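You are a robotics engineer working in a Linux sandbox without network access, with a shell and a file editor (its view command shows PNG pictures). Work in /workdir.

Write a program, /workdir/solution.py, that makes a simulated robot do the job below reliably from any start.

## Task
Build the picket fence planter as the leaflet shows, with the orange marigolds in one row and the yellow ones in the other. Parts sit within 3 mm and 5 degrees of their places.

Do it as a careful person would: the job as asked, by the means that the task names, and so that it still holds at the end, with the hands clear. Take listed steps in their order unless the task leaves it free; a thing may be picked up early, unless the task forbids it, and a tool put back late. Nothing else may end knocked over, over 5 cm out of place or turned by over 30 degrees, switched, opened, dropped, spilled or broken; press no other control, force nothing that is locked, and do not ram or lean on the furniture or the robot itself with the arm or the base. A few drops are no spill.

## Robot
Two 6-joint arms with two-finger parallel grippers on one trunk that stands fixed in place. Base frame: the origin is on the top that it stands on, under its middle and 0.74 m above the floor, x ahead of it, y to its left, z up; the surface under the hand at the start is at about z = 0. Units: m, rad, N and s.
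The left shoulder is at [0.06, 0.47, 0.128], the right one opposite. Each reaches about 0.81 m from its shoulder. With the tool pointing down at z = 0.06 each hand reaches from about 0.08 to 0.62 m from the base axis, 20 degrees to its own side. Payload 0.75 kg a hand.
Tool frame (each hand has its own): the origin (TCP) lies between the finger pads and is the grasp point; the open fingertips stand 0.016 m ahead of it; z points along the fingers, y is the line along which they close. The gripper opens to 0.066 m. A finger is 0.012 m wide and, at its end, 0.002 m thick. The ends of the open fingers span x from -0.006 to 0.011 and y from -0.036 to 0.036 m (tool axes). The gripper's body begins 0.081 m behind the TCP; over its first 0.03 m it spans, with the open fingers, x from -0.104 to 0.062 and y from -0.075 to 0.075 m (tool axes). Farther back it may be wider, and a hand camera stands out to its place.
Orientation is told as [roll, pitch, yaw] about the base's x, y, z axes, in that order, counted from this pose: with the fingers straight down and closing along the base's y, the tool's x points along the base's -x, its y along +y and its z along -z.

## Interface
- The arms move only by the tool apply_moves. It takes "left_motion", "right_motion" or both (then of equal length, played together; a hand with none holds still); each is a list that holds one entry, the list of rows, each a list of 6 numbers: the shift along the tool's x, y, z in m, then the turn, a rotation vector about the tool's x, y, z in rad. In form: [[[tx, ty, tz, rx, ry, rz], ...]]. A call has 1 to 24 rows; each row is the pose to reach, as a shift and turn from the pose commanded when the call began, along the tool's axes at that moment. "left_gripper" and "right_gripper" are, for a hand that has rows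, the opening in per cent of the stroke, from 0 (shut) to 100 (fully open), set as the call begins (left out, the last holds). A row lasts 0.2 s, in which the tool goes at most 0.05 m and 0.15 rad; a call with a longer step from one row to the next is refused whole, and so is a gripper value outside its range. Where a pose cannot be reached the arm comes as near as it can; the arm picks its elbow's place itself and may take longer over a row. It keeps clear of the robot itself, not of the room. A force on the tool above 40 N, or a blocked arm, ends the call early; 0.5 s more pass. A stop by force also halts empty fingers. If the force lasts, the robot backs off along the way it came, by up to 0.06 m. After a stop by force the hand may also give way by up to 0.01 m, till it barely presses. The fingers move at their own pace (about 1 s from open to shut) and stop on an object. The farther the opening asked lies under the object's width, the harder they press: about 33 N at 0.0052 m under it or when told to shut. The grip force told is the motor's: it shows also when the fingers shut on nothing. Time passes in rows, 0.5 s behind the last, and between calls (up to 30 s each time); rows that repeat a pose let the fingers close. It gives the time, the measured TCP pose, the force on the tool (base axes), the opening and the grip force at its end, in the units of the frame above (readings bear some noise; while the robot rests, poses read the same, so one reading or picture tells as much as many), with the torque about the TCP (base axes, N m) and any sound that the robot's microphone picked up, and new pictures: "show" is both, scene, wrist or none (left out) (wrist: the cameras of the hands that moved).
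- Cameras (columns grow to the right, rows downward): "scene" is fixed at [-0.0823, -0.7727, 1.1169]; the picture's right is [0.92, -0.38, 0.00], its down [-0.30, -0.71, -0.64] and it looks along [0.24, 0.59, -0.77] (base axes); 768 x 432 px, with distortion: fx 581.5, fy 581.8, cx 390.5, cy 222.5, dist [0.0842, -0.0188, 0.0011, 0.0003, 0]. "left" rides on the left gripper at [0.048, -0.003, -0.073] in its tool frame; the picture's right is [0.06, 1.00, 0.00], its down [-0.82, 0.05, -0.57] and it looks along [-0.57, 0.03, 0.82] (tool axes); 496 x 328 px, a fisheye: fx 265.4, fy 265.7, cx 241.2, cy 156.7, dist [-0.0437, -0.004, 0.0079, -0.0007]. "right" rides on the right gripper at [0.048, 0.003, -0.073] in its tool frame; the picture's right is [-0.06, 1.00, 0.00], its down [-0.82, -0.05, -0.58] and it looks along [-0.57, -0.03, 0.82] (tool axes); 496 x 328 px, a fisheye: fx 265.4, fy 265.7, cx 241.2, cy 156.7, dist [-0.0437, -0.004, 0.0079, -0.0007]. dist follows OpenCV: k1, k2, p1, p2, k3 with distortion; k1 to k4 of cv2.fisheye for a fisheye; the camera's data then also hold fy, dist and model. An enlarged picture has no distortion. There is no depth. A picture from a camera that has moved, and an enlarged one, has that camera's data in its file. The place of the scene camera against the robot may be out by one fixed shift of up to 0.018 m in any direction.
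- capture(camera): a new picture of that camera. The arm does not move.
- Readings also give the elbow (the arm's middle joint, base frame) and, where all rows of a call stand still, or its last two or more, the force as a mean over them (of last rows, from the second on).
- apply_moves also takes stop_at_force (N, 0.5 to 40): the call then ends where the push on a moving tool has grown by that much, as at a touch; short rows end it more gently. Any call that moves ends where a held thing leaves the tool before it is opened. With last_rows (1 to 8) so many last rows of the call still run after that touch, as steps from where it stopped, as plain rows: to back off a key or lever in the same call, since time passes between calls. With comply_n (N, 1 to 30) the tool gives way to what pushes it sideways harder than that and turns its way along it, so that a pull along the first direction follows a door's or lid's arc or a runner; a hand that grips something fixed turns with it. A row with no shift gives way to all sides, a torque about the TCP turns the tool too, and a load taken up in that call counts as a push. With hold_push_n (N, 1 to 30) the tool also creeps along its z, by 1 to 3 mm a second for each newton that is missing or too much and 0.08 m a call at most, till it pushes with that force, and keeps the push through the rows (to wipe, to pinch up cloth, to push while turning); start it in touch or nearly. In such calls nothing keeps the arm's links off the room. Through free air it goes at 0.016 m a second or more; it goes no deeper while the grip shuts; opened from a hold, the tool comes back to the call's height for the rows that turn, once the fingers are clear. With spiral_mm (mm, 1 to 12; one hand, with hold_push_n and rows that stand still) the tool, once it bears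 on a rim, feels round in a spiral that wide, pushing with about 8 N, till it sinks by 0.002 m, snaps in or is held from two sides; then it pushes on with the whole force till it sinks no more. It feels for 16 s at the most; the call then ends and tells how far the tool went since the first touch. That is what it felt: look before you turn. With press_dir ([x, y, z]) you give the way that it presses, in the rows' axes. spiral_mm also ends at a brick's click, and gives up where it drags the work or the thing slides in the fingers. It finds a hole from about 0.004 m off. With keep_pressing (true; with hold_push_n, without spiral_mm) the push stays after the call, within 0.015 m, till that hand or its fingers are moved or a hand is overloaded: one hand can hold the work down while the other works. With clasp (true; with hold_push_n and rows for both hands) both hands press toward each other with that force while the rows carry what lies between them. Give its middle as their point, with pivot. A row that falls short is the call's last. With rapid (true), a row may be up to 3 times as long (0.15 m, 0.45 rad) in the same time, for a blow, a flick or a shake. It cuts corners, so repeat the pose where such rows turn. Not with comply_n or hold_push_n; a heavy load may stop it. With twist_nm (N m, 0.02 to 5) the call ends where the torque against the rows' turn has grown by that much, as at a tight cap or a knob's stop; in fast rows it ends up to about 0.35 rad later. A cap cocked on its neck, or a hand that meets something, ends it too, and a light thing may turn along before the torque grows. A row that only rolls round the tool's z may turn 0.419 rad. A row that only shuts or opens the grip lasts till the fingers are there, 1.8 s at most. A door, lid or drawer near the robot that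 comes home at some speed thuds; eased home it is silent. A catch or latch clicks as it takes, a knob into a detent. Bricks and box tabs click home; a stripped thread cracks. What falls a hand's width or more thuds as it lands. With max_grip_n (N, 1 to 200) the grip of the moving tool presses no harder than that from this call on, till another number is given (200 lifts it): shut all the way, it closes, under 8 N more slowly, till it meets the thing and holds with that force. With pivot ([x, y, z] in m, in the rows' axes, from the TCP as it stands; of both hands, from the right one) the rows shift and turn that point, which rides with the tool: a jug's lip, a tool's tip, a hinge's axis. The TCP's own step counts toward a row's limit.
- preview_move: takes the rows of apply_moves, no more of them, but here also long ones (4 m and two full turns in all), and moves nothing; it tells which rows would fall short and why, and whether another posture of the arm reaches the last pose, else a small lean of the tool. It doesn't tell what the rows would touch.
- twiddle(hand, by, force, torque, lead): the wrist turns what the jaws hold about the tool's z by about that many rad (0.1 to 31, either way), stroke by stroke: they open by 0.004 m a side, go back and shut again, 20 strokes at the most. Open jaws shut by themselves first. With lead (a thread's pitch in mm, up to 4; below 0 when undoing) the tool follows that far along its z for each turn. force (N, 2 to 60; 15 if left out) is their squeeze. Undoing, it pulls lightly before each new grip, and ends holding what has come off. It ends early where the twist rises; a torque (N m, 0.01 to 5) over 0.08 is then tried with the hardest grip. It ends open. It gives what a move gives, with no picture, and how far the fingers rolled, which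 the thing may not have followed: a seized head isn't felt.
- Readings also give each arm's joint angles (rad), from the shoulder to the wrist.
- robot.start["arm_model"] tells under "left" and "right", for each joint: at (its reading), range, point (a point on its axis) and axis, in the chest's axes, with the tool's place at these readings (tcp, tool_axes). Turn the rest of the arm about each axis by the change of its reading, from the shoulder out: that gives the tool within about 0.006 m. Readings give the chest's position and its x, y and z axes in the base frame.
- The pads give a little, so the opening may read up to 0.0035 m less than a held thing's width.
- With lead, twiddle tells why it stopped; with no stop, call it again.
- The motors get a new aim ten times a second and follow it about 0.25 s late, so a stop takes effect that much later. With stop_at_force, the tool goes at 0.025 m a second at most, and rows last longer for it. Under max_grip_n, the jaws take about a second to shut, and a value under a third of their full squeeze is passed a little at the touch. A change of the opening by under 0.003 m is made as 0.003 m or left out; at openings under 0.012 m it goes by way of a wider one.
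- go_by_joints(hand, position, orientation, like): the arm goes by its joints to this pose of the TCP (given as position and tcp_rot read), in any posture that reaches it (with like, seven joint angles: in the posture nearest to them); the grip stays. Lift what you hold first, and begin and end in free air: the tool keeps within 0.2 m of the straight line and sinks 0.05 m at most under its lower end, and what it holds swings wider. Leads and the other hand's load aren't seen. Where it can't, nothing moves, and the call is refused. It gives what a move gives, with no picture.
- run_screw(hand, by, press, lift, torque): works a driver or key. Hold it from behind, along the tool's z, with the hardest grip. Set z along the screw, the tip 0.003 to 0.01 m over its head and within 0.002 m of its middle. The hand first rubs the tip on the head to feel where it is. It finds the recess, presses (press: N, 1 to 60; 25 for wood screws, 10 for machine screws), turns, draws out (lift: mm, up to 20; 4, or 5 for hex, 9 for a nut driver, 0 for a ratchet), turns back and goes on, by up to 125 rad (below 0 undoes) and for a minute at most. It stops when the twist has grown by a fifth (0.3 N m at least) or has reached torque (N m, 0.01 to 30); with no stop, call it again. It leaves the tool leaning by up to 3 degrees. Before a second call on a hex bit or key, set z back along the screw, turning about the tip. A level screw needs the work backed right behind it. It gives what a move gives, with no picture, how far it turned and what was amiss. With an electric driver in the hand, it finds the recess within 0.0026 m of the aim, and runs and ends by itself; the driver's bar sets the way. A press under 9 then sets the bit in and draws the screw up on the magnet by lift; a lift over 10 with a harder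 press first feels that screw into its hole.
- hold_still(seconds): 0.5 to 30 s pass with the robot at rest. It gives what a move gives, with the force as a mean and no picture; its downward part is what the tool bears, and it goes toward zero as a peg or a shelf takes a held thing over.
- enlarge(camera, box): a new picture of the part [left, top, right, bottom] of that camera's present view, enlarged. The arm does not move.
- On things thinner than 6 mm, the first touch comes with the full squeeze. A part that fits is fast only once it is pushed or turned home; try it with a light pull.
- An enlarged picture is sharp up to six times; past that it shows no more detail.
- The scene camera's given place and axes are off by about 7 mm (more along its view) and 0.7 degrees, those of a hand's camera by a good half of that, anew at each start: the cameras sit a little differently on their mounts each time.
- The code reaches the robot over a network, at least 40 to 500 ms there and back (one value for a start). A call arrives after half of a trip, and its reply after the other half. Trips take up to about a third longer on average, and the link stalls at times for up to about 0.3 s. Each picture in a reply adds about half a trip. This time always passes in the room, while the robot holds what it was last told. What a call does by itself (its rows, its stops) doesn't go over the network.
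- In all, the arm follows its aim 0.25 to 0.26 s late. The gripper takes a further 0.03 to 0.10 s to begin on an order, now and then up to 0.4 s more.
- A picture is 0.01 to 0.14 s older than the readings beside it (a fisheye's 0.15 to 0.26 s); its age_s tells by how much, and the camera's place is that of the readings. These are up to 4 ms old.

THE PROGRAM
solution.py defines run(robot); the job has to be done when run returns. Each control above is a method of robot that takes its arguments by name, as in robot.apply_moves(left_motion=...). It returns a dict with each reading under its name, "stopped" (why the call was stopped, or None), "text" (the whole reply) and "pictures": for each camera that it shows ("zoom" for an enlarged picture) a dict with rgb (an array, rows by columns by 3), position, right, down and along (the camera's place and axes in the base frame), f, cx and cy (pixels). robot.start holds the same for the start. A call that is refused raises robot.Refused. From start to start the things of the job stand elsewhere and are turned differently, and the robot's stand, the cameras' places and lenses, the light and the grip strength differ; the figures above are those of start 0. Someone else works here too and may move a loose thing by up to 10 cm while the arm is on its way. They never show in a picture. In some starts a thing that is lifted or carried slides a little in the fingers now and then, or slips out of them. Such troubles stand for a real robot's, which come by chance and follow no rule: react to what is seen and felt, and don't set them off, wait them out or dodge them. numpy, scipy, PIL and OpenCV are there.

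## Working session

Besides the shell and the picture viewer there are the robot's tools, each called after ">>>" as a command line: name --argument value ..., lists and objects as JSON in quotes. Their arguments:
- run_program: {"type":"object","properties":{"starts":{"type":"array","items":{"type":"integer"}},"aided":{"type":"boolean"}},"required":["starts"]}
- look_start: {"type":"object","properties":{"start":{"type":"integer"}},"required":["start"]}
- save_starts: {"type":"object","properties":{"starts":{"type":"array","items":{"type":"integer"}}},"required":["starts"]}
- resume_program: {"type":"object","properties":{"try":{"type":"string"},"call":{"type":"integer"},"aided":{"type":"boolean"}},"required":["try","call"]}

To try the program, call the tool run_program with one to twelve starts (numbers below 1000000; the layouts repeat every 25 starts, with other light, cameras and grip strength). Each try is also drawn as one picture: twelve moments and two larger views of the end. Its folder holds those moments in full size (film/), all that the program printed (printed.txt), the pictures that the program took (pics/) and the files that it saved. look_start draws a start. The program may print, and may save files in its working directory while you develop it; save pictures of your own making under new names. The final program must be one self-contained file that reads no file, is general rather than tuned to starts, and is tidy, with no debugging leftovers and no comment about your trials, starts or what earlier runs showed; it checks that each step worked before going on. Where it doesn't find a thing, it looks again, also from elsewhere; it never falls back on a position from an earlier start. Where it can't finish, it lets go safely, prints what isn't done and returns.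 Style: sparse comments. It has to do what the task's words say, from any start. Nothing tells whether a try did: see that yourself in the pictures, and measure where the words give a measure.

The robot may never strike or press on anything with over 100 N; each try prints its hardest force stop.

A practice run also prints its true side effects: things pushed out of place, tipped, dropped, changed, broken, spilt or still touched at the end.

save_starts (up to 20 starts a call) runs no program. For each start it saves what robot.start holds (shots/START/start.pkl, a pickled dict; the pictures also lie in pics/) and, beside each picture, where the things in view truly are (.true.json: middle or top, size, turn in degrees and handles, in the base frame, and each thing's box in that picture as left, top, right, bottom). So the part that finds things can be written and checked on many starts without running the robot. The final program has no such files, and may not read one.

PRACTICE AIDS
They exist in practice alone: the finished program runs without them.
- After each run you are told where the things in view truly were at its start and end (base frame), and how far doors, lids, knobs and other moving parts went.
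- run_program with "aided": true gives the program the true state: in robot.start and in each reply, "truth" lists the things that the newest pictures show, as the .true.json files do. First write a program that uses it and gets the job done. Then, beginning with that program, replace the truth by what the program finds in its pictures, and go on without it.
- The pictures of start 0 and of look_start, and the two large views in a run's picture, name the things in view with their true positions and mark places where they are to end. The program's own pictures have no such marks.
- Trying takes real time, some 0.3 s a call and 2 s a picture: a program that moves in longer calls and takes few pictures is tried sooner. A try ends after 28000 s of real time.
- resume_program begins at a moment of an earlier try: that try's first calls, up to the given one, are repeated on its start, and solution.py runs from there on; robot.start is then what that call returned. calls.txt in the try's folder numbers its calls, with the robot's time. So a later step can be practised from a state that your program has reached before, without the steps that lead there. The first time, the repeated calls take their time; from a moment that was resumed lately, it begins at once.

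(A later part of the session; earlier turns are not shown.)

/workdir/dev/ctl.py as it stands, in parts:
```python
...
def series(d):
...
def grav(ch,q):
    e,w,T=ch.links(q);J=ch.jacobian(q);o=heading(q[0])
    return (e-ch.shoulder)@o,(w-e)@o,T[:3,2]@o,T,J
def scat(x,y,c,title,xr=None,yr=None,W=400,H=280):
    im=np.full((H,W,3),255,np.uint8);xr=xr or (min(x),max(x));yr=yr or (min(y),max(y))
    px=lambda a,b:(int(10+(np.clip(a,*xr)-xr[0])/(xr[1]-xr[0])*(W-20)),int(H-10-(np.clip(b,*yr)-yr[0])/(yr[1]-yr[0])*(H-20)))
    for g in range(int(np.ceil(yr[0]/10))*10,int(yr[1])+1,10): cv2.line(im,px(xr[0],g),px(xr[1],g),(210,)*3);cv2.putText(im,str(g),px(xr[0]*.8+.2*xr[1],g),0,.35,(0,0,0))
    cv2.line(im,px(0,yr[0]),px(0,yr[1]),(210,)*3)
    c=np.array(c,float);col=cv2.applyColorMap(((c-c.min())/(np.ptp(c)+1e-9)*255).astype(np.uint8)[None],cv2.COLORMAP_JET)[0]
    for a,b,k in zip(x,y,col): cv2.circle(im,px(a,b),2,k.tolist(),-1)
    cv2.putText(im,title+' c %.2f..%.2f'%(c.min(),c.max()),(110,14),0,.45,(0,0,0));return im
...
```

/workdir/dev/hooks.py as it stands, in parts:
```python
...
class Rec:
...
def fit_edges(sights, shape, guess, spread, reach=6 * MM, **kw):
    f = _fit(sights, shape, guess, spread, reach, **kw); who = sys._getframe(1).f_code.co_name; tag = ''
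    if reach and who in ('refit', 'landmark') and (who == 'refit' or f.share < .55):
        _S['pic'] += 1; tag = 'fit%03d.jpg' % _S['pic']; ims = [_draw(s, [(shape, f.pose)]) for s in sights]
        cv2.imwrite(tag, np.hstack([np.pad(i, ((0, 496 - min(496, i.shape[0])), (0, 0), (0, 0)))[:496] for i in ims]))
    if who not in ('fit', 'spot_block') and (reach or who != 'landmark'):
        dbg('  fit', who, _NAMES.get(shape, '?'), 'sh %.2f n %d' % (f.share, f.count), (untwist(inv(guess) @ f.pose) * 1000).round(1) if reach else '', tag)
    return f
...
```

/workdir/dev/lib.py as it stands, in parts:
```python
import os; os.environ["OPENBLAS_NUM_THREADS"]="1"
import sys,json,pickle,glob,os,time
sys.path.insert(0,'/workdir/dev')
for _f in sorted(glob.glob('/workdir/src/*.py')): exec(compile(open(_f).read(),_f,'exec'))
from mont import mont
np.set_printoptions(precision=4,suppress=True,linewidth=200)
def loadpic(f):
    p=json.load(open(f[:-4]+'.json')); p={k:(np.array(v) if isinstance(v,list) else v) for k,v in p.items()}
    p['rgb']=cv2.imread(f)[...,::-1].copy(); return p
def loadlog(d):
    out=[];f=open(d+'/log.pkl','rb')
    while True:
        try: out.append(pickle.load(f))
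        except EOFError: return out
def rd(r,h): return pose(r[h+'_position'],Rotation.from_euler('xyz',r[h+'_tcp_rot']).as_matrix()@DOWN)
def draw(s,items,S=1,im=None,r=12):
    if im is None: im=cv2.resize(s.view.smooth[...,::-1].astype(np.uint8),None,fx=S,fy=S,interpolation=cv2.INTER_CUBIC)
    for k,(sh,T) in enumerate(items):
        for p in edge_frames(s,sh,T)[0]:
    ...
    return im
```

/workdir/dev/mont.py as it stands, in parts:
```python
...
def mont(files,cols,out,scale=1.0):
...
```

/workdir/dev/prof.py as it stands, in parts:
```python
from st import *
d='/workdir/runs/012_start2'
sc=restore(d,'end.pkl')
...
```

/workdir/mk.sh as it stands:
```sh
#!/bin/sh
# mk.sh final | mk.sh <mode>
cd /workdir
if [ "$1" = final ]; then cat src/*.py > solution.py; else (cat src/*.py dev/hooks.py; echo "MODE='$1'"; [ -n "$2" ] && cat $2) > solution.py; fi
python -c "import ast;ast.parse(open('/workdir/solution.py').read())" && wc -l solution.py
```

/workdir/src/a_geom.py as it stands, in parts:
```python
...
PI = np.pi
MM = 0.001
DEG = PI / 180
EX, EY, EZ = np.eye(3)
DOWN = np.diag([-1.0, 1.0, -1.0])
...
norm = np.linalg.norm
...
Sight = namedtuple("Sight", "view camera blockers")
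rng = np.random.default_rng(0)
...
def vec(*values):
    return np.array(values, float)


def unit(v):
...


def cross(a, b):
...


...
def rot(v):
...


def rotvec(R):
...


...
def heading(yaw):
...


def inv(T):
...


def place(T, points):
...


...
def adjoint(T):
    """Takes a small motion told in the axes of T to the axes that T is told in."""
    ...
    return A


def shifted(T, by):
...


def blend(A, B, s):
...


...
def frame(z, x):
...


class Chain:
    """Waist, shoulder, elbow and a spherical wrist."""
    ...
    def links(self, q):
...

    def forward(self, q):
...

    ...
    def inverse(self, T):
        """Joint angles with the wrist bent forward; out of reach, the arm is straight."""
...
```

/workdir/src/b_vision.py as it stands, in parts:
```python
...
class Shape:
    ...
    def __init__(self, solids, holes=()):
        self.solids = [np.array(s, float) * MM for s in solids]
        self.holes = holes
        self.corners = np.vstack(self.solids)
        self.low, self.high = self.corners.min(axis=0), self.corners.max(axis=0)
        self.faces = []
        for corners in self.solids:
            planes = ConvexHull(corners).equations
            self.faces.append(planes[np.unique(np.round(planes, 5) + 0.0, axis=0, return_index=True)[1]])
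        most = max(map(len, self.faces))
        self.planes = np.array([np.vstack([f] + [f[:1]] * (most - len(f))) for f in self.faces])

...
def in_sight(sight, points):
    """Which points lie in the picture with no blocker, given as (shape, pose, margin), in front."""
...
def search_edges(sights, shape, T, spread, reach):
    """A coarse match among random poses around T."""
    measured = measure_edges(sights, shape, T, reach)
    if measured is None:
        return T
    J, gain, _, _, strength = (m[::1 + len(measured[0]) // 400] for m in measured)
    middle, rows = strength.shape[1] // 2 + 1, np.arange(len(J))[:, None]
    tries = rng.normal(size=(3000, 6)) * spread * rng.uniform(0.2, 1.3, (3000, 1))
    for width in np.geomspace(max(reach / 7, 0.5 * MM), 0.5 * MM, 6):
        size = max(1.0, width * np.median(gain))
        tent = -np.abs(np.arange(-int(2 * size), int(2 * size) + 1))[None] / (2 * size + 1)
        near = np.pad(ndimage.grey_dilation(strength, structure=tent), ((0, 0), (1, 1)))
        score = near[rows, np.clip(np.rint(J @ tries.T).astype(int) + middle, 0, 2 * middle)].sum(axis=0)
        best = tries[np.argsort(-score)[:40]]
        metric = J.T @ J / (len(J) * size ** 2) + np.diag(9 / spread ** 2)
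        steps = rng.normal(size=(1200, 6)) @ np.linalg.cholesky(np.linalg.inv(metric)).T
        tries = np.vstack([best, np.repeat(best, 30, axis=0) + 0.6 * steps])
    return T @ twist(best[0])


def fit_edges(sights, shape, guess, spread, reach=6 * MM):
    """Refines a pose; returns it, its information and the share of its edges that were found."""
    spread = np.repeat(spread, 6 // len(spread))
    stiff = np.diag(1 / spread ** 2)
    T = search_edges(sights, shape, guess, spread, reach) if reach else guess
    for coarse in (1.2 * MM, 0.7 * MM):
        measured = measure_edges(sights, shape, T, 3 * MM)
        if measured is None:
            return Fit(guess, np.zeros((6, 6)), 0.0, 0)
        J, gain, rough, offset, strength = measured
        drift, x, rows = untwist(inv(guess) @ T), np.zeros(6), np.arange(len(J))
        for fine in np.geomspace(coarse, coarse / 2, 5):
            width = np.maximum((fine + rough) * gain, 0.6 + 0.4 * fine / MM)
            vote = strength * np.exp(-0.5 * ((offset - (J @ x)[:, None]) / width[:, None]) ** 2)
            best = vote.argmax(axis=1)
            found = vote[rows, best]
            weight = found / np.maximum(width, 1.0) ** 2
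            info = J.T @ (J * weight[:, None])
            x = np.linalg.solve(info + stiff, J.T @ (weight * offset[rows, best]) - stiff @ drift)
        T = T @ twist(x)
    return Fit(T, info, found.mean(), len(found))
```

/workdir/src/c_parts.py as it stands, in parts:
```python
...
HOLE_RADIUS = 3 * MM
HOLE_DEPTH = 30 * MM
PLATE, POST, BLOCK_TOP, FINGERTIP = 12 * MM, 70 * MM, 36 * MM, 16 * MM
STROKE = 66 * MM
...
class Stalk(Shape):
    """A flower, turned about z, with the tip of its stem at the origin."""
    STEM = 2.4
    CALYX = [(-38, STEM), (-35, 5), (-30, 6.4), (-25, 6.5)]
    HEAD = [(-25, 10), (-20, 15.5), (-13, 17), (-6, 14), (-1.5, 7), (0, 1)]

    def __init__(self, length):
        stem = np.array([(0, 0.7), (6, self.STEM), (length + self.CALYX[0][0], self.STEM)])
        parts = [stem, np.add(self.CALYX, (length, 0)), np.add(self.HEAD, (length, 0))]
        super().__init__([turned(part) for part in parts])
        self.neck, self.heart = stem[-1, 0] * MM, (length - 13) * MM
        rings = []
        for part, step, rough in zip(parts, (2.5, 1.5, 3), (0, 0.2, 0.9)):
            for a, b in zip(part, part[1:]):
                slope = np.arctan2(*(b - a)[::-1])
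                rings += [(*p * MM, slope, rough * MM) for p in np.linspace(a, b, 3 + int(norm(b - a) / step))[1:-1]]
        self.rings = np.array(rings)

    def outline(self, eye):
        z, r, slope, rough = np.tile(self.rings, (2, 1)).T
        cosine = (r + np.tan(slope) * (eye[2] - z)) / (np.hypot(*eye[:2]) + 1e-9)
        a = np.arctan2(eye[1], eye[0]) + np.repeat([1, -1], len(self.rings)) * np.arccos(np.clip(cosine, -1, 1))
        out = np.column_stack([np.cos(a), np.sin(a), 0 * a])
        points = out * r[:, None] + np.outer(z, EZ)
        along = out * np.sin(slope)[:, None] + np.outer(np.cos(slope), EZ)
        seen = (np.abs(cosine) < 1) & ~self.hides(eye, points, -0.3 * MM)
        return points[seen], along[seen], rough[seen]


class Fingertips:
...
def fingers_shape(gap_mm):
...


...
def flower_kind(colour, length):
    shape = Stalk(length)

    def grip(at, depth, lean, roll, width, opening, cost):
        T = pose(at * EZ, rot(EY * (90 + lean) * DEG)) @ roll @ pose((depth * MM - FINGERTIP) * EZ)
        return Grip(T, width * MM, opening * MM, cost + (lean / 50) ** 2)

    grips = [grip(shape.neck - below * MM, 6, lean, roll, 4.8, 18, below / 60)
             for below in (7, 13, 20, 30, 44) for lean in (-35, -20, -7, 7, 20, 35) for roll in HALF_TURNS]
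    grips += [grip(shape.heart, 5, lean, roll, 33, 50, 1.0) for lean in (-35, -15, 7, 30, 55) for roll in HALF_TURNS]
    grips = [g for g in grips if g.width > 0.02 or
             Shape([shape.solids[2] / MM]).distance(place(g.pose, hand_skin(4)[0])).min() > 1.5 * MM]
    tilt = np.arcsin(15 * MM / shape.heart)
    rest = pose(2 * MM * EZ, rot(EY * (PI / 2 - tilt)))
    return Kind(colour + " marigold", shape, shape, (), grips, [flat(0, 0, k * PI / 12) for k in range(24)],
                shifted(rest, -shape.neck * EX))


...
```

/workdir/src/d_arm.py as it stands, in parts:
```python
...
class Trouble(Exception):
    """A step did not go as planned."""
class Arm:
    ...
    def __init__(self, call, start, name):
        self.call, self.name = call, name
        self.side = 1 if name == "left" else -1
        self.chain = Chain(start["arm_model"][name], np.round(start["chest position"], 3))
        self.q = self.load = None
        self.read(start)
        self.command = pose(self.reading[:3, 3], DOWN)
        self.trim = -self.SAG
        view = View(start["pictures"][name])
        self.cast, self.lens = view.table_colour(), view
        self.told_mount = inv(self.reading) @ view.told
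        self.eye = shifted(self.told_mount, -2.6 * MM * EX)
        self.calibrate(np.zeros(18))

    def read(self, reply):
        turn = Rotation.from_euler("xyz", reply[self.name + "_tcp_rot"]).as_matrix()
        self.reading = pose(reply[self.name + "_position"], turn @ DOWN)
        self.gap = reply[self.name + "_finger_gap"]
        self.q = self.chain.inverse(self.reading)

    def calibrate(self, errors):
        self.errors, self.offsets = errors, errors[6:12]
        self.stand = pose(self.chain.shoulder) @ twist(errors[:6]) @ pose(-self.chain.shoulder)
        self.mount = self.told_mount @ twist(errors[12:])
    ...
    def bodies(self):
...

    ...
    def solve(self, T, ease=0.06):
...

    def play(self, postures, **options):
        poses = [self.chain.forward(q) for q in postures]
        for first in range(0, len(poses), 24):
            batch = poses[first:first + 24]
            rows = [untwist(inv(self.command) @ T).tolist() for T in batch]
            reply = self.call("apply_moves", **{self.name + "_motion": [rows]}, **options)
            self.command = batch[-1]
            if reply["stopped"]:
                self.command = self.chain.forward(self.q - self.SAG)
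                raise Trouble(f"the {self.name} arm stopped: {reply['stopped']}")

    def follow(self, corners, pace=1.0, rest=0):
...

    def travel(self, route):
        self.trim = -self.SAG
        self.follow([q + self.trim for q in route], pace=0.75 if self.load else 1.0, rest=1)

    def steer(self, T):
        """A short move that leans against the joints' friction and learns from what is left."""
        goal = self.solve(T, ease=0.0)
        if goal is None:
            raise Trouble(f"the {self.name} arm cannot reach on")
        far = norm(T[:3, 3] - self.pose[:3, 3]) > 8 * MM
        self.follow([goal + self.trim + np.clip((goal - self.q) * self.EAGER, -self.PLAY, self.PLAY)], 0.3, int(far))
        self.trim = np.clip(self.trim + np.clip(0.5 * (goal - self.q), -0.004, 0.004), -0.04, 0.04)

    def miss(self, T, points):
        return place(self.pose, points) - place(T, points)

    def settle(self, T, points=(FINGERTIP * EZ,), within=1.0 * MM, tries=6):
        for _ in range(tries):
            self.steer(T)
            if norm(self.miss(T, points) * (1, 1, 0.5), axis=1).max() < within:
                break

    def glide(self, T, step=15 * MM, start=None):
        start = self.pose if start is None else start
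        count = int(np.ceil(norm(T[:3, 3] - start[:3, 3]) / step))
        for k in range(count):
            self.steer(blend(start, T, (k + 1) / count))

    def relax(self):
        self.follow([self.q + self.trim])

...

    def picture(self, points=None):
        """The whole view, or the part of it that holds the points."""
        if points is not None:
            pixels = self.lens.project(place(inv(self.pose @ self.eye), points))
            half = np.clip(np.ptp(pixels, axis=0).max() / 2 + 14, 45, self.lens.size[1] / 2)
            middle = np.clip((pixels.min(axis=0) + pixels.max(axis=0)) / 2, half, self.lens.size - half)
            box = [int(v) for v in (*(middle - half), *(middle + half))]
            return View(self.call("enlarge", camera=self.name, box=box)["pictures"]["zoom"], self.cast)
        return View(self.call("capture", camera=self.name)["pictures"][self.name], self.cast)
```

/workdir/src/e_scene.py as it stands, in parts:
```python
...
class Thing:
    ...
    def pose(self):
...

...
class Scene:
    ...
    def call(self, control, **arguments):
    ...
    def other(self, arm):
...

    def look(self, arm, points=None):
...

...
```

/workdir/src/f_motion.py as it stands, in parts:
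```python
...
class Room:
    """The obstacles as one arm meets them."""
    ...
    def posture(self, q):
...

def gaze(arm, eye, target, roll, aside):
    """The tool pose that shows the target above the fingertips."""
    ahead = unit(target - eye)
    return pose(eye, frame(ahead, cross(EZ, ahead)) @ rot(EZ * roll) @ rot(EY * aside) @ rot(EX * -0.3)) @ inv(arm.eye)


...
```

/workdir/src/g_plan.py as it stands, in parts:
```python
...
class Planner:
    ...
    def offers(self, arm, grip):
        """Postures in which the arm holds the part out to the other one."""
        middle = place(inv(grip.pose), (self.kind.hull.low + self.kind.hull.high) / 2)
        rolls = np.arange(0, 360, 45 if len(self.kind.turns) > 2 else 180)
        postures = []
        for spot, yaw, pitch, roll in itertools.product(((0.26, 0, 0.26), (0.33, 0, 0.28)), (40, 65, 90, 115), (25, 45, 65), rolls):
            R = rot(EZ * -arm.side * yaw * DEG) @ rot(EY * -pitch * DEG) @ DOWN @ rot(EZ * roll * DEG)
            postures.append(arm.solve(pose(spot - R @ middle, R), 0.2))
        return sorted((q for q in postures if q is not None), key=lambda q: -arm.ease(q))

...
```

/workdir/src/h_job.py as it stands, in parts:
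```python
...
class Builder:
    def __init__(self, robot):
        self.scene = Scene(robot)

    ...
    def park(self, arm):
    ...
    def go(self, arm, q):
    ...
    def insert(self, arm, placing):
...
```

View /workdir/pics/m.png

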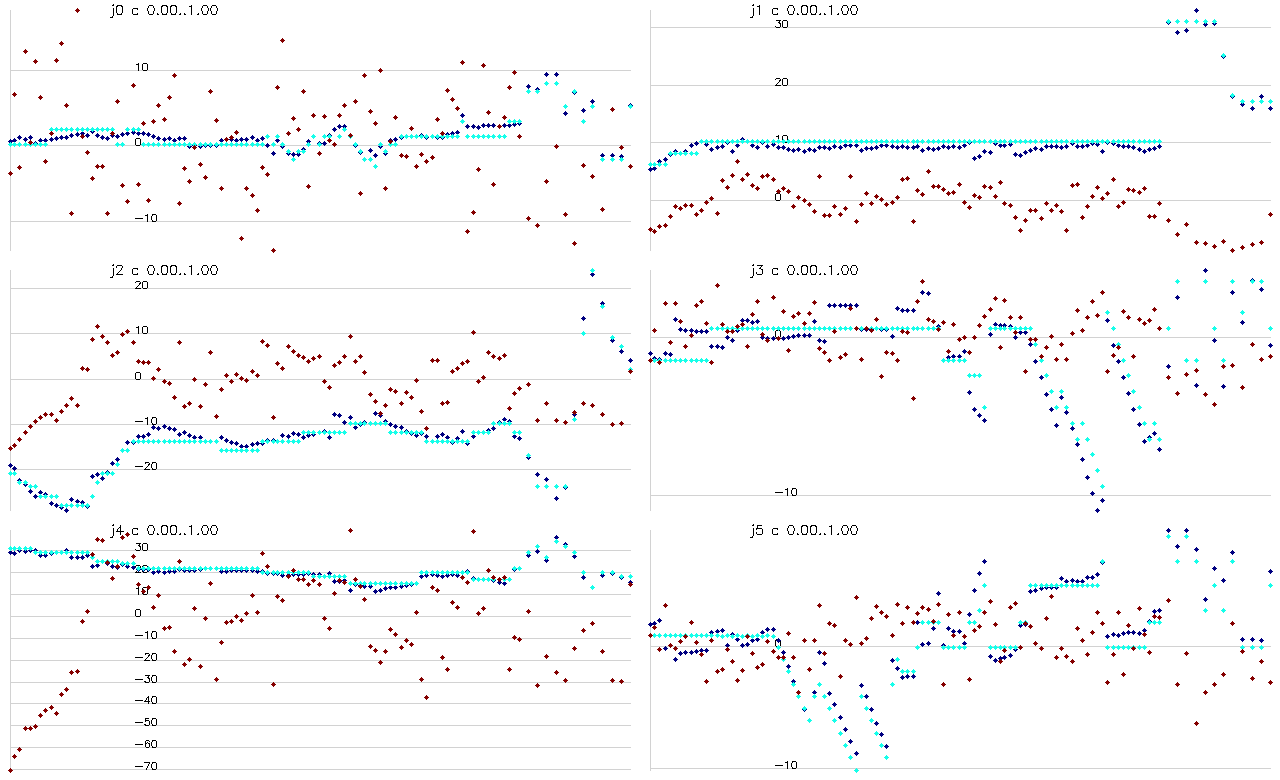

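```bash
cd /workdir && cat >> dev/ctl.py <<'E'
E
python - <<'E'
s=open('/workdir/dev/ctl.py').read()
s=s.replace("def scat(","""def torque(ch,r):
    q=r['q'];e,w,T=ch.links(q);side=heading(q[0]+PI/2);F=np.array(r['F'])
    return -np.array([cross(EZ,w-ch.shoulder)@F,cross(side,w-ch.shoulder)@F,cross(side,w-e)@F])
def scat(""")
open('/workdir/dev/ctl.py','w').write(s)
E
cat > /tmp/a.py <<'E'
import sys;sys.path.insert(0,'/workdir/dev')
from ctl import *
ims=[]
ch,R=series('runs/013_start2')['right'];R=R[2:]
t=np.array([r['t'] for r in R]);tau=np.array([torque(ch,r) for r in R]);e=np.array([r['q']-r['c'] for r in R])*1e3
for j in (1,2): ims.append(scat(np.r_[t,t],np.r_[e[:,j],tau[:,j]*10],np.repeat([0,1],len(t)),'j%d'%j,W=640,H=260))
P=np.array([(ch.forward(r['q'])-ch.forward(r['c']))[:3,3]@rot(EZ*r['q'][0]) for r in R])*1e3
ims.append(scat(np.r_[t,t,t],np.clip(P.T.ravel()*10,-50,50),np.repeat([0,.4,1],len(t)),'pos',W=640,H=260))
ims.append(ims[-1]*0)
for h in('left','right'):
    ch,R=series('runs/012_start2')[h];R=[r for r in R if 0<len(r['C'])<5]
    tau=np.array([torque(ch,r) for r in R]);dq=np.array([r['q']-r['q0'] for r in R])*1e3
    for j in (1,2): ims.append(scat(dq[:,j],tau[:,j]*10,[r['t'] for r in R],h+str(j),(-25,25),(-30,30),W=640,H=260))
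mont(ims,2,'/workdir/pics/m.png')
E
python /tmp/a.py
```

```text
(no output)
```

View /workdir/pics/m.png

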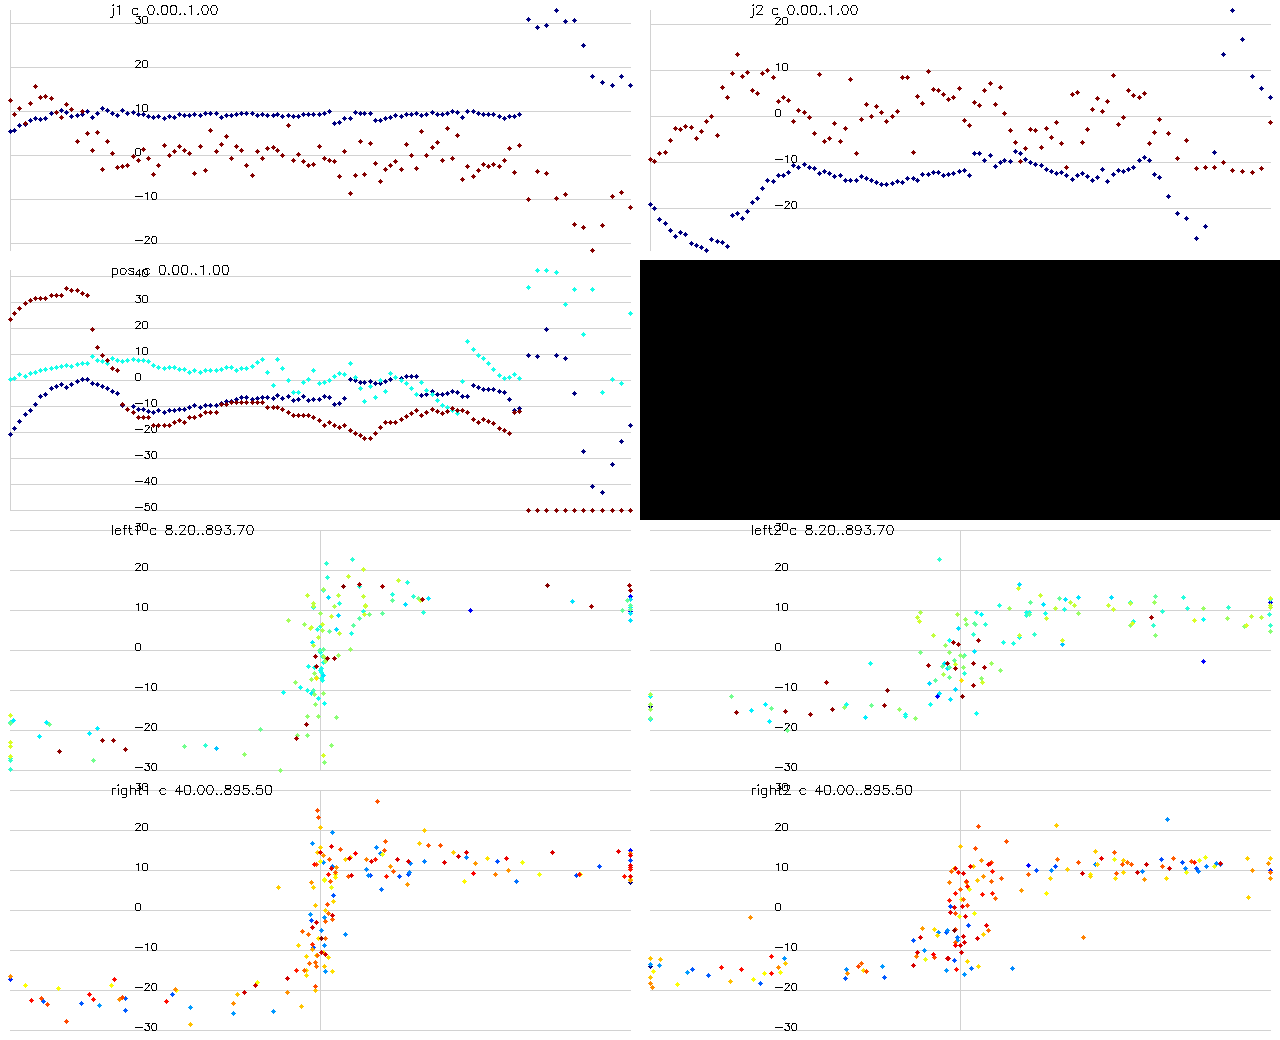

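```bash
cd /workdir
cat > dev/x1.py <<'E'
def run(robot):
    b=Builder(Rec(robot));sc=b.scene
    for a in sc.arms: b.park(a)
    a=sc.arms[1];q=a.solve(pose((.34,-.05,.24),rot(EZ*.75)@rot(EY*-.3)@DOWN));b.go(a,q);T=a.command.copy();E=np.eye(6)
    Q=lambda z,x=0:a.chain.inverse(shifted(T,vec(x,0,z)*MM))
    for n in (2,6,20):
        for k in range(8):
            a.play([Q(z) for z in np.linspace(0,40,4)[1:]]);a.play([Q(z) for z in np.linspace(40,0,n+1)[1:]])
    for k in range(8):
        a.play([Q(z) for z in np.linspace(0,40,4)[1:]]);a.play([Q(20),Q(0)]+[Q(0,.1),Q(0)]*9)
    for k in range(8):
        a.play([Q(z) for z in np.linspace(0,40,4)[1:]]);a.play([Q(20),Q(0)]+[Q(0)]*18)
E
./mk.sh full dev/x1.py
```

```text
1617 solution.py
```

>>> run_program --starts '[2]'

```text
start 2: the program ran to its end; ended at 210 s after 83 calls; force stops 0; side effects: none; picture: runs/014_start2/film.png
truly, at the start (base frame, m): planter base middle [0.398, -0.065, 0.035], turned 131.0 degrees; stem block middle [0.09, -0.106, 0.018], turned -166.0 degrees; long fence panel middle [0.322, 0.26, 0.043], turned -90.0 degrees; long fence panel middle [0.378, 0.26, 0.043], turned -90.0 degrees; short fence panel middle [0.34, -0.324, 0.043], turned -89.0 degrees; short fence panel middle [0.396, -0.323, 0.043], turned -89.0 degrees; plastic marigold middle [0.145, 0.214, 0.011], turned -11.0 degrees; plastic marigold middle [0.191, 0.013, 0.01], turned -22.0 degrees; plastic marigold middle [0.478, 0.218, 0.011], turned -71.0 degrees; plastic marigold middle [0.274, -0.145, 0.01], turned 154.0 degrees; plastic marigold middle [0.471, -0.433, 0.011], turned -78.0 degrees; plastic marigold middle [0.527, -0.133, 0.01], turned 152.0 degrees; flower stand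 middle [0.295, 0.115, 0.02], turned 0.0 degrees; flower stand middle [0.295, -0.215, 0.02], turned 0.0 degrees; long panel holder middle [0.35, 0.26, 0.01], turned -90.0 degrees; short panel holder middle [0.368, -0.324, 0.01], turned -89.0 degrees
truly, at the end (base frame, m): planter base middle [0.398, -0.065, 0.035], turned 131.0 degrees; stem block middle [0.09, -0.106, 0.018], turned -166.0 degrees; long fence panel middle [0.322, 0.26, 0.043], turned -90.0 degrees; long fence panel middle [0.378, 0.26, 0.043], turned -90.0 degrees; short fence panel middle [0.34, -0.324, 0.043], turned -89.0 degrees; short fence panel middle [0.396, -0.323, 0.043], turned -89.0 degrees; plastic marigold middle [0.145, 0.214, 0.011], turned -11.0 degrees; plastic marigold middle [0.191, 0.013, 0.01], turned -22.0 degrees; plastic marigold middle [0.478, 0.218, 0.011], turned -71.0 degrees; plastic marigold middle [0.274, -0.145, 0.01], turned 154.0 degrees; plastic marigold middle [0.471, -0.433, 0.011], turned -78.0 degrees; plastic marigold middle [0.527, -0.133, 0.01], turned 152.0 degrees; flower stand middle [0.295, -0.215, 0.02], turned 0.0 degrees; flower stand middle [0.295, 0.115, 0.02], turned 0.0 degrees; leaflet middle [0.64, -0.007, 0.133], turned -92.0 degrees; long panel holder middle [0.35, 0.26, 0.01], turned -90.0 degrees
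```

```bash
cd /workdir && cat > /tmp/a.py <<'E'
import sys;sys.path.insert(0,'/workdir/dev')
from ctl import *
np.set_printoptions(precision=1,suppress=True,linewidth=200,formatter={'float':lambda x:'%6.1f'%x})
ch,R=series(sorted(glob.glob('runs/*'))[-1])['right'];R=R[-80:]
def e(r): T=ch.forward(r['q']);C=ch.forward(r['c']);W=rot(EZ*r['q'][0]);return np.r_[(T[:3,3]-C[:3,3])@W,rotvec(T[:3,:3]@C[:3,:3].T)@W]*1e3
for k,nm in enumerate(('n2','n6','n20','jig','rest')):
  for o in (0,1):
    B=R[16*k+o:16*k+16:2];X=np.array([e(r) for r in B]);J=np.array([r['q']-r['c'] for r in B])*1e3
    print(nm,['up','down'][o],'dt %.1f'%np.mean([r['t']-r['t0'] for r in B]),'\n mean',X.mean(0),J.mean(0),np.mean([torque(ch,r) for r in B],0),'\n sd  ',X.std(0),J.std(0))
E
python /tmp/a.py
```

```text
n2 up dt 1.5 
 mean [  -3.0    0.6    1.8   -0.4    6.8   -1.5] [   1.6   -4.8   -0.2   -1.3   12.0    2.0] [  -0.0    0.8   -1.1] 
 sd   [   0.4    0.7    1.5    1.1    2.8    1.7] [   1.4    1.8    6.7    0.7    3.8    2.5]
n2 down dt 1.2 
 mean [   2.3    0.8  -11.4   -0.8   39.5    2.5] [   1.9   35.1  -22.3   -0.4   26.5   -2.8] [   0.1   -2.1    0.8] 
 sd   [   0.8    0.6    1.0    0.8    0.7    1.0] [   1.2    3.2    5.9    0.6    3.3    1.3]
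n6 up dt 1.4 
 mean [  -3.3    0.8    2.8   -0.9    5.8   -1.0] [   2.4   -5.7   -2.2   -1.9   13.8    1.9] [  -0.0    0.7   -1.2] 
 sd   [   1.0    0.3    1.2    0.5    1.2    1.2] [   0.5    4.1    7.5    0.6    3.6    1.2]
n6 down dt 2.0 
 mean [   2.0    0.9  -10.4   -1.7   36.3    3.4] [   2.3   31.6  -19.7   -1.1   24.1   -3.3] [   0.1   -1.8    0.9] 
 sd   [   0.5    0.2    1.1    1.0    2.8    0.8] [   0.5    2.2    3.4    0.9    1.5    0.7]
n20 up dt 1.4 
 mean [  -3.0    0.4    1.7   -0.8    7.2   -1.6] [   1.6   -4.6   -0.3   -1.7   12.3    1.8] [   0.0    1.0   -1.0] 
 sd   [   0.5    0.2    1.9    0.3    3.3    1.1] [   0.4    2.5    8.7    0.4    4.6    1.1]
n20 down dt 4.9 
 mean [   2.2    0.7  -11.5   -1.8   38.7    3.6] [   1.9   34.1  -20.4   -1.0   24.8   -3.9] [  -0.0   -1.7    1.0] 
 sd   [   0.4    0.2    1.1    0.9    1.9    1.1] [   0.4    2.4    4.2    0.7    2.6    0.8]
jig up dt 1.4 
 mean [  -2.6    0.4    3.0   -1.3    5.1   -1.7] [   1.7   -3.0   -6.6   -2.2   14.9    1.7] [   0.0    1.0   -1.1] 
 sd   [   0.5    0.4    0.8    0.7    0.3    1.3] [   0.9    2.4    5.4    0.6    3.4    1.6]
jig down dt 4.8 
 mean [   1.7    0.5  -12.0   -1.3   37.0    2.2] [   1.5   30.4  -12.8   -0.8   19.3   -2.4] [   0.1   -1.8    0.1] 
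 sd   [   0.4    0.4    0.5    0.2    1.0    0.9] [   0.9    2.2    2.8    0.4    1.7    0.8]
rest up dt 1.5 
 mean [  -2.5    0.4    2.7   -1.4    5.1   -2.3] [   1.9   -2.6   -6.3   -2.6   14.2    2.5] [   0.1    1.0   -1.1] 
 sd   [   0.8    0.9    0.9    0.8    0.3    2.0] [   1.7    4.5    9.6    0.6    5.3    2.2]
rest down dt 4.9 
 mean [   1.9    0.5  -10.8   -2.1   36.7    3.1] [   1.5   31.7  -18.7   -1.3   23.5   -3.8] [  -0.0   -1.6    0.7] 
 sd   [   0.6    0.9    1.6    1.0    3.1    1.2] [   1.8    1.6    5.7    0.6    2.8    2.3]
```

```bash
cd /workdir && cat > /tmp/a.py <<'E'
import sys;sys.path.insert(0,'/workdir/dev')
from ctl import *
np.set_printoptions(precision=1,suppress=True,linewidth=200,formatter={'float':lambda x:'%6.2f'%x})
for d in sorted(glob.glob('runs/009_*'))[:7]+['runs/012_start2']:
  for h,(ch,R) in series(d).items():
    o=[]
    for j in (1,2):
      for s in (1,-1):
        B=[r for r in R if len(r['C'])>3 and s*(r['C'][-1]-r['C'][-4])[j]>.03]
        o+=[np.median([torque(ch,r)[j] for r in B]),np.median([(r['c']-r['q'])[j]*1e3 for r in B])]
    print(d[5:],h[0],np.array(o))
for h,(ch,R) in series('runs/012_start2').items():
    R=[r for r in R if r['C']];I=[k for k in range(2,len(R)) if max(len(R[k-i]['C']) for i in range(3))<5]
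    for j in (1,2):
        x=np.array([torque(ch,R[k])[j]-torque(ch,R[k-2])[j] for k in I]);y=np.array([(R[k]['c']-R[k]['q']-R[k-2]['c']+R[k-2]['q'])[j] for k in I])
        print(h,j,'kp',x@x/(x@y),x@y/(y@y))
    R=[r for r in R if len(r['C'])<5]
    for j in range(6):
        A=[];y=[]
        for r in R:
            g=grav(ch,r['q']);ax=g[4][3:,j];A.append([1,torque(ch,r)[j] if j in(1,2) else np.clip((r['q']-r['q0'])[j]/.01,-1,1),cross(g[3][:3,2],EZ)@ax,cross(g[3][:3,0],EZ)@ax]+([g[0],g[1]] if j in (1,2) else []));y.append((r['c']-r['q'])[j]*1e3)
        A=np.array(A);y=np.array(y);w=np.linalg.solve(A.T@A+.01*np.eye(A.shape[1]),A.T@y);print('  ',j,w,'res %.1f of %.1f mean %.1f'%((y-A@w).std(),y.std(),y.mean()))
E
python /tmp/a.py 2>&1 | grep -v Warn
```

```text
009_start1 l [  0.81   4.40  -1.15 -17.05   0.75  15.41  -0.81   0.55]
009_start1 r [  0.70   7.47  -1.05 -21.47   1.07  23.64  -1.43   2.36]
009_start10 l [  0.95   0.56  -0.98 -20.06   0.94  31.19  -0.97  16.90]
009_start10 r [  0.59  -2.22  -0.86 -20.04   0.85  21.96  -1.08  10.63]
009_start12 l [  0.62  -0.96  -0.99 -16.33   0.82  19.12  -1.21  17.89]
009_start12 r [  0.88   3.91  -1.12 -22.13   0.78  19.32  -1.22   7.16]
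009_start13 l [  0.97   0.41  -1.27 -20.45   0.93  21.39  -1.05  11.78]
009_start13 r [  0.82   4.10  -1.39 -17.19   0.88  26.68  -1.22   5.04]
009_start14 l [  0.41   6.23  -1.21 -18.07   0.86  24.58  -1.28  13.36]
009_start14 r [  0.62   3.18  -1.02 -14.39   0.93  12.34  -1.22  -0.22]
009_start2 l [  0.41  12.73  -1.31 -20.82   1.00  20.57  -1.64  -7.04]
009_start2 r [  0.65   9.79  -1.48 -19.87   0.98  22.46  -1.37   2.12]
009_start20 l [  0.72   4.70  -1.01 -22.54   0.99  15.03  -1.03   2.90]
009_start20 r [  1.12  -6.10  -1.31 -17.93   0.88  19.56  -1.09  22.50]
012_start2 l [  1.15  10.56  -1.60 -26.19   1.01  11.95  -0.99   3.56]
012_start2 r [  0.90  12.71  -1.53 -20.41   1.02  16.07  -1.21  -1.27]
left 1 kp 104.32588121211674 78.59160518297959
left 2 kp 297.7703744140955 57.834337264902416
   0 [ -0.07   1.76   0.00   0.00] res 3.6 of 3.7 mean -0.2
   1 [ 36.06  11.76   4.95  -0.91 -32.27 -108.10] res 5.5 of 18.9 mean -4.7
   2 [-47.66   3.58 -25.14  -5.43 -51.87 185.64] res 6.2 of 8.8 mean 2.0
   3 [  1.71   1.24  11.63  -0.21] res 5.0 of 5.8 mean 1.3
   4 [-15.64   1.05  19.62  11.78] res 5.3 of 6.3 mean -15.5
   5 [ -4.05   1.56  -0.00  48.96] res 6.0 of 6.4 mean -2.8
right 1 kp 106.36431894079045 77.27041014276087
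right 2 kp 251.5701062935979 78.86059619379498
   0 [  1.51   0.34   0.00   0.00] res 3.5 of 3.5 mean 1.5
   1 [ 11.28  11.06  -8.76  -5.01 -57.70  -6.70] res 6.0 of 17.7 mean -0.9
   2 [ 13.97   5.27  11.19   5.21 -25.96 -33.03] res 5.8 of 9.0 mean 1.2
   3 [ -0.21  -0.42  14.58  -1.29] res 4.4 of 5.6 mean 0.3
   4 [-13.10   2.79  20.08   0.85] res 5.8 of 9.6 mean -11.9
   5 [  2.10   3.30  -0.00 159.15] res 8.3 of 9.1 mean 0.9
```

```bash
cd /workdir && mkdir -p old && cp -r src old/src1 && python - <<'E'
import re
def sub(f,a,b,n=1):
    s=open(f).read();assert a in s,(f,a);open(f,'w').write(s.replace(a,b) if n==0 else s.replace(a,b,n))
def between(f,a,b,new):
    s=open(f).read();i=s.index(a);j=s.index(b,i) if b else len(s);open(f,'w').write(s[:i]+new+s[j:])
open('dev/ed.py','w').write('''def sub(f,a,b,n=1):
    f='/workdir/'+f;s=open(f).read();assert a in s,(f,a);open(f,'w').write(s.replace(a,b) if n==0 else s.replace(a,b,n))
def between(f,a,b,new):
    f='/workdir/'+f;s=open(f).read();i=s.index(a);j=s.index(b,i) if b else len(s);open(f,'w').write(s[:i]+new+s[j:])
A,B,C,D,E,F,G,H,K='src/a_geom.py src/b_vision.py src/c_parts.py src/d_arm.py src/e_scene.py src/f_motion.py src/g_plan.py src/h_job.py dev/hooks.py'.split()
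''')
C='src/c_parts.py';D='src/d_arm.py';B='src/b_vision.py';F='src/f_motion.py';E='src/e_scene.py';G='src/g_plan.py'
sub(C,'HOLE_DEPTH = 30 * MM\n','')
sub(C,'''    STEM = 2.4
    CALYX = [(-38, STEM), (-35, 5), (-30, 6.4), (-25, 6.5)]
    HEAD = [(-25, 10), (-20, 15.5), (-13, 17), (-6, 14), (-1.5, 7), (0, 1)]''','''    STEM = 2.45
    CALYX = [(-39, STEM), (-33.5, 5.8), (-25.5, 7.2)]
    HEAD = [(-25.5, 7.2), (-23.7, 13.8), (-19, 17), (-14, 18.2), (-9, 17), (-5, 14), (-1.8, 9.3), (0, 3)]''')
sub(C,'[(0, 0.7), (6, self.STEM),','[(0, 0.7), (4, self.STEM),')
sub(C,'(length - 13) * MM','(length - 14) * MM')
sub(C,'tilt = np.arcsin(15 * MM / shape.heart)','tilt = np.arcsin(16 * MM / shape.heart)')
sub(C,'6, lean, roll, 4.8, 18,','6, lean, roll, 4.5, 18,')
sub(C,'5, lean, roll, 33, 50, 1.0)','5, lean, roll, 35, 52, 1.0)')

between(D,'    SAG = ','    def __init__','''    TRIM = vec(0, -6, 8, 0, -14, 0) * 1e-3
    STIFFNESS = vec(90, 140)
    EAGER = vec(0.3, 5, 2.5, 0.3, 0.3, 0.3)

''')
sub(D,'self.q = self.load = None','self.load = self.grip = None')
sub(D,'''        self.trim = -self.SAG
        view''','''        self.trim, self.adrift = self.TRIM, False
        self.friction = np.array([(1.5, 18, 9, 1.5, 2.5, 1.5), (1.5, 11, 7, 1.5, 2.5, 1.5)]) * 1e-3
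        view''')
sub(D,'''        self.q = self.chain.inverse(self.reading)
''','''        self.q = self.chain.inverse(self.reading)
        elbow, wrist, _ = self.chain.links(self.q)
        torques = cross(np.array(reply[self.name + "_wrist_force"]), wrist - [self.chain.shoulder, elbow])
        self.windup = np.r_[0, torques @ heading(self.q[0] + PI / 2) / self.STIFFNESS, 0, 0, 0]
''')
sub(D,'''                self.command = self.chain.forward(self.q - self.SAG)
''','''                self.command, self.adrift = self.chain.forward(self.q + self.TRIM + self.windup), True
''')
between(D,'    def travel(','    def miss(','''    def travel(self, route):
        self.trim = self.TRIM
        self.follow([q + self.trim for q in route], pace=0.75 if self.load else 1.0, rest=1)

    def realign(self):
        """After a stop the commanded pose is not known; a move to a stated pose sets it again."""
        angles = Rotation.from_matrix(self.command[:3, :3] @ DOWN).as_euler("xyz")
        reply = self.call("go_by_joints", hand=self.name, position=self.command[:3, 3].tolist(),
                          orientation=angles.tolist(), like=np.insert(self.q, 2, 0).tolist())
        self.adrift = bool(reply["stopped"])

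    def steer(self, T, free=True):
        """A short move that leans against the joints' friction, which it learns in free air."""
        goal, before = self.solve(T, ease=0.0), self.q
        if goal is None:
            raise Trouble(f"the {self.name} arm cannot reach on")
        aim = goal + self.trim + np.clip((goal - before) * self.EAGER, -self.friction[0], self.friction[1])
        self.follow([aim], 0.3, int(norm(T[:3, 3] - self.pose[:3, 3]) > 8 * MM))
        self.trim = np.clip(self.trim + 0.5 * (aim - self.q - self.windup - self.trim), -0.06, 0.06)
        for joint in (1, 2) * free:
            way = np.sign(goal[joint] - before[joint])
            excess = np.clip(way * self.windup[joint], 0.003, 0.03) - self.friction[int(way > 0), joint]
            if excess > 0 or way * (self.q - before)[joint] > 0.005:
                self.friction[int(way > 0), joint] += 0.25 * excess

''')
between(D,'    def settle(','    def relax(','''    def settle(self, T, points=(FINGERTIP * EZ,), within=1.0 * MM, tries=6, free=True):
        for _ in range(tries):
            if norm(self.miss(T, points) * (1, 1, 0.4), axis=1).max() < within:
                break
            self.steer(T, free)

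    def glide(self, T, step=12 * MM, start=None, free=True):
        start = self.pose if start is None else start
        count = int(np.ceil(norm(T[:3, 3] - start[:3, 3]) / step))
        for k in range(count):
            self.steer(blend(start, T, (k + 1) / count), free)

''')
sub(D,'''    def picture(''','''    def grips(self, width):
        return abs(self.gap - width + 1.2 * MM) < 2.2 * MM + 0.08 * width

    def picture(''')

# spreads about a pivot
sub(B,'tries = rng.normal(size=(3000, 6)) * spread * rng','tries = rng.normal(size=(3000, 6)) @ spread.T * rng')
sub(B,'+ np.diag(9 / spread ** 2)','+ 9 * np.linalg.inv(spread @ spread.T)')
sub(B,'def fit_edges(sights, shape, guess, spread, reach=6 * MM):','def fit_edges(sights, shape, guess, spread, reach=6 * MM, pivot=pose()):')
sub(B,'''    spread = np.repeat(spread, 6 // len(spread))
    stiff = np.diag(1 / spread ** 2)''','''    spread = adjoint(pivot) * np.repeat(spread, 6 // len(spread))
    stiff = np.linalg.inv(spread @ spread.T)''')
sub(B,'''        self.faces = []
''','''        self.middle = (self.low + self.high) / 2
        self.faces = []
''')

between(F,'def gaze(',None,'''def gaze(arm, eye, target, radius, roll, aside):
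    """The tool pose that shows a ball around the target as far above the fingertips as it can."""
    ahead, up = unit(target - eye), np.clip(0.6 - radius / norm(target - eye), 0.08, 0.3)
    return pose(eye, frame(ahead, cross(EZ, ahead)) @ rot(EZ * roll) @ rot(EY * aside) @ rot(EX * -up)) @ inv(arm.eye)


def vantages(scene, arm, groups, skip, earlier, distance):
    """Postures that have each group of points in sight, at an angle to the earlier looks; best first."""
    groups = [group[::1 + len(group) // 50] for group in groups]
    points, room = np.vstack(groups), Room(scene, arm)
    weights = np.concatenate([np.full(len(group), weight / len(group)) for group, weight in zip(groups, (3, 2))])
    target, radius = (points.min(axis=0) + points.max(axis=0)) / 2, 0.4 * norm(np.ptp(points, axis=0))
    blockers = [(shape, T, 3 * MM) for shape, T, *_ in scene.blockers(skip) + scene.other(arm).bodies()]
    before = [unit((look.arm.tool(look.q) @ look.arm.eye)[:3, 3] - target) for look in earlier]
    extent = np.cov(groups[0].T)
    options = []
    for yaw, rise, stretch in itertools.product(np.arange(24) * PI / 12, np.arange(20, 86, 13) * DEG, (0.8, 1, 1.25, 1.6)):
        out = heading(yaw) * np.cos(rise) + EZ * np.sin(rise)
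        eye = target + out * distance * stretch
        postures = (arm.solve(gaze(arm, eye, target, radius, roll, aside), 0.12)
                    for roll, aside in ((0, 0), (0.7, 0), (-0.7, 0), (0, 0.4), (0, -0.4), (1.5, 0), (-1.5, 0)))
        q = next((q for q in postures if q is not None), None) if norm(eye - arm.chain.shoulder) < 0.73 else None
        if q is not None:
            tool = arm.tool(q)
            seen = in_sight(Sight(arm.lens, tool @ arm.eye, [(fingers_shape(66), tool, MM)] + blockers), points)
            fresh = min([np.arccos(np.clip(out @ b, -1, 1)) for b in before] + [1.0])
            broadside = np.sqrt(1 - out @ extent @ out / np.trace(extent))
            merit = weights @ seen + 1.5 * fresh + broadside - abs(np.log(stretch)) - 0.05 * norm(q - arm.q)
            options.append((merit + rng.normal() * 0.05, q))
    options.sort(key=lambda option: -option[0])
    return (q for _, q in options if room.posture(q) > 25 * MM)
''')
sub(G,'''        middle = place(inv(grip.pose), (self.kind.hull.low + self.kind.hull.high) / 2)
        rolls = np.arange(0, 360, 45 if len(self.kind.turns) > 2 else 180)
        postures = []
''','''        middle, rolls, postures = place(inv(grip.pose), self.kind.hull.middle), range(0, 360, 45), []
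''')
E
python - <<'E'
import sys;sys.path.insert(0,'/workdir/dev')
from lib import *
L=loadlog('/workdir/runs/012_start2');st=L[0][2]
for h in('left','right'):
    ch=Chain(st['arm_model'][h],np.round(st['chest position'],3))
    for k in (300,460):
        r=[r for n,a,r in L[k:] if h+'_position' in r][0];print(h,ch.inverse(rd(r,h)),r[h+'_joint angles'])
E
```

```text
left [-1.1356  0.7015  1.0516  0.1857  0.8559 -0.3249] [1.136, 0.702, 0.0, 1.051, -0.187, 0.857, 0.326]
left [-1.3225  0.2279  1.3026  0.7396  0.9742 -0.9159] [1.323, 0.227, 0.0, 1.302, -0.737, 0.974, 0.913]
right [ 0.3241 -0.3795  2.2753  0.9699  0.8951 -1.586 ] [0.325, -0.379, 0.0, 2.276, 0.969, 0.895, -1.587]
right [ 0.4009  0.4485  1.8425  1.9752  1.2913 -2.4208] [0.401, 0.449, 0.0, 1.843, 1.974, 1.29, -2.421]
```

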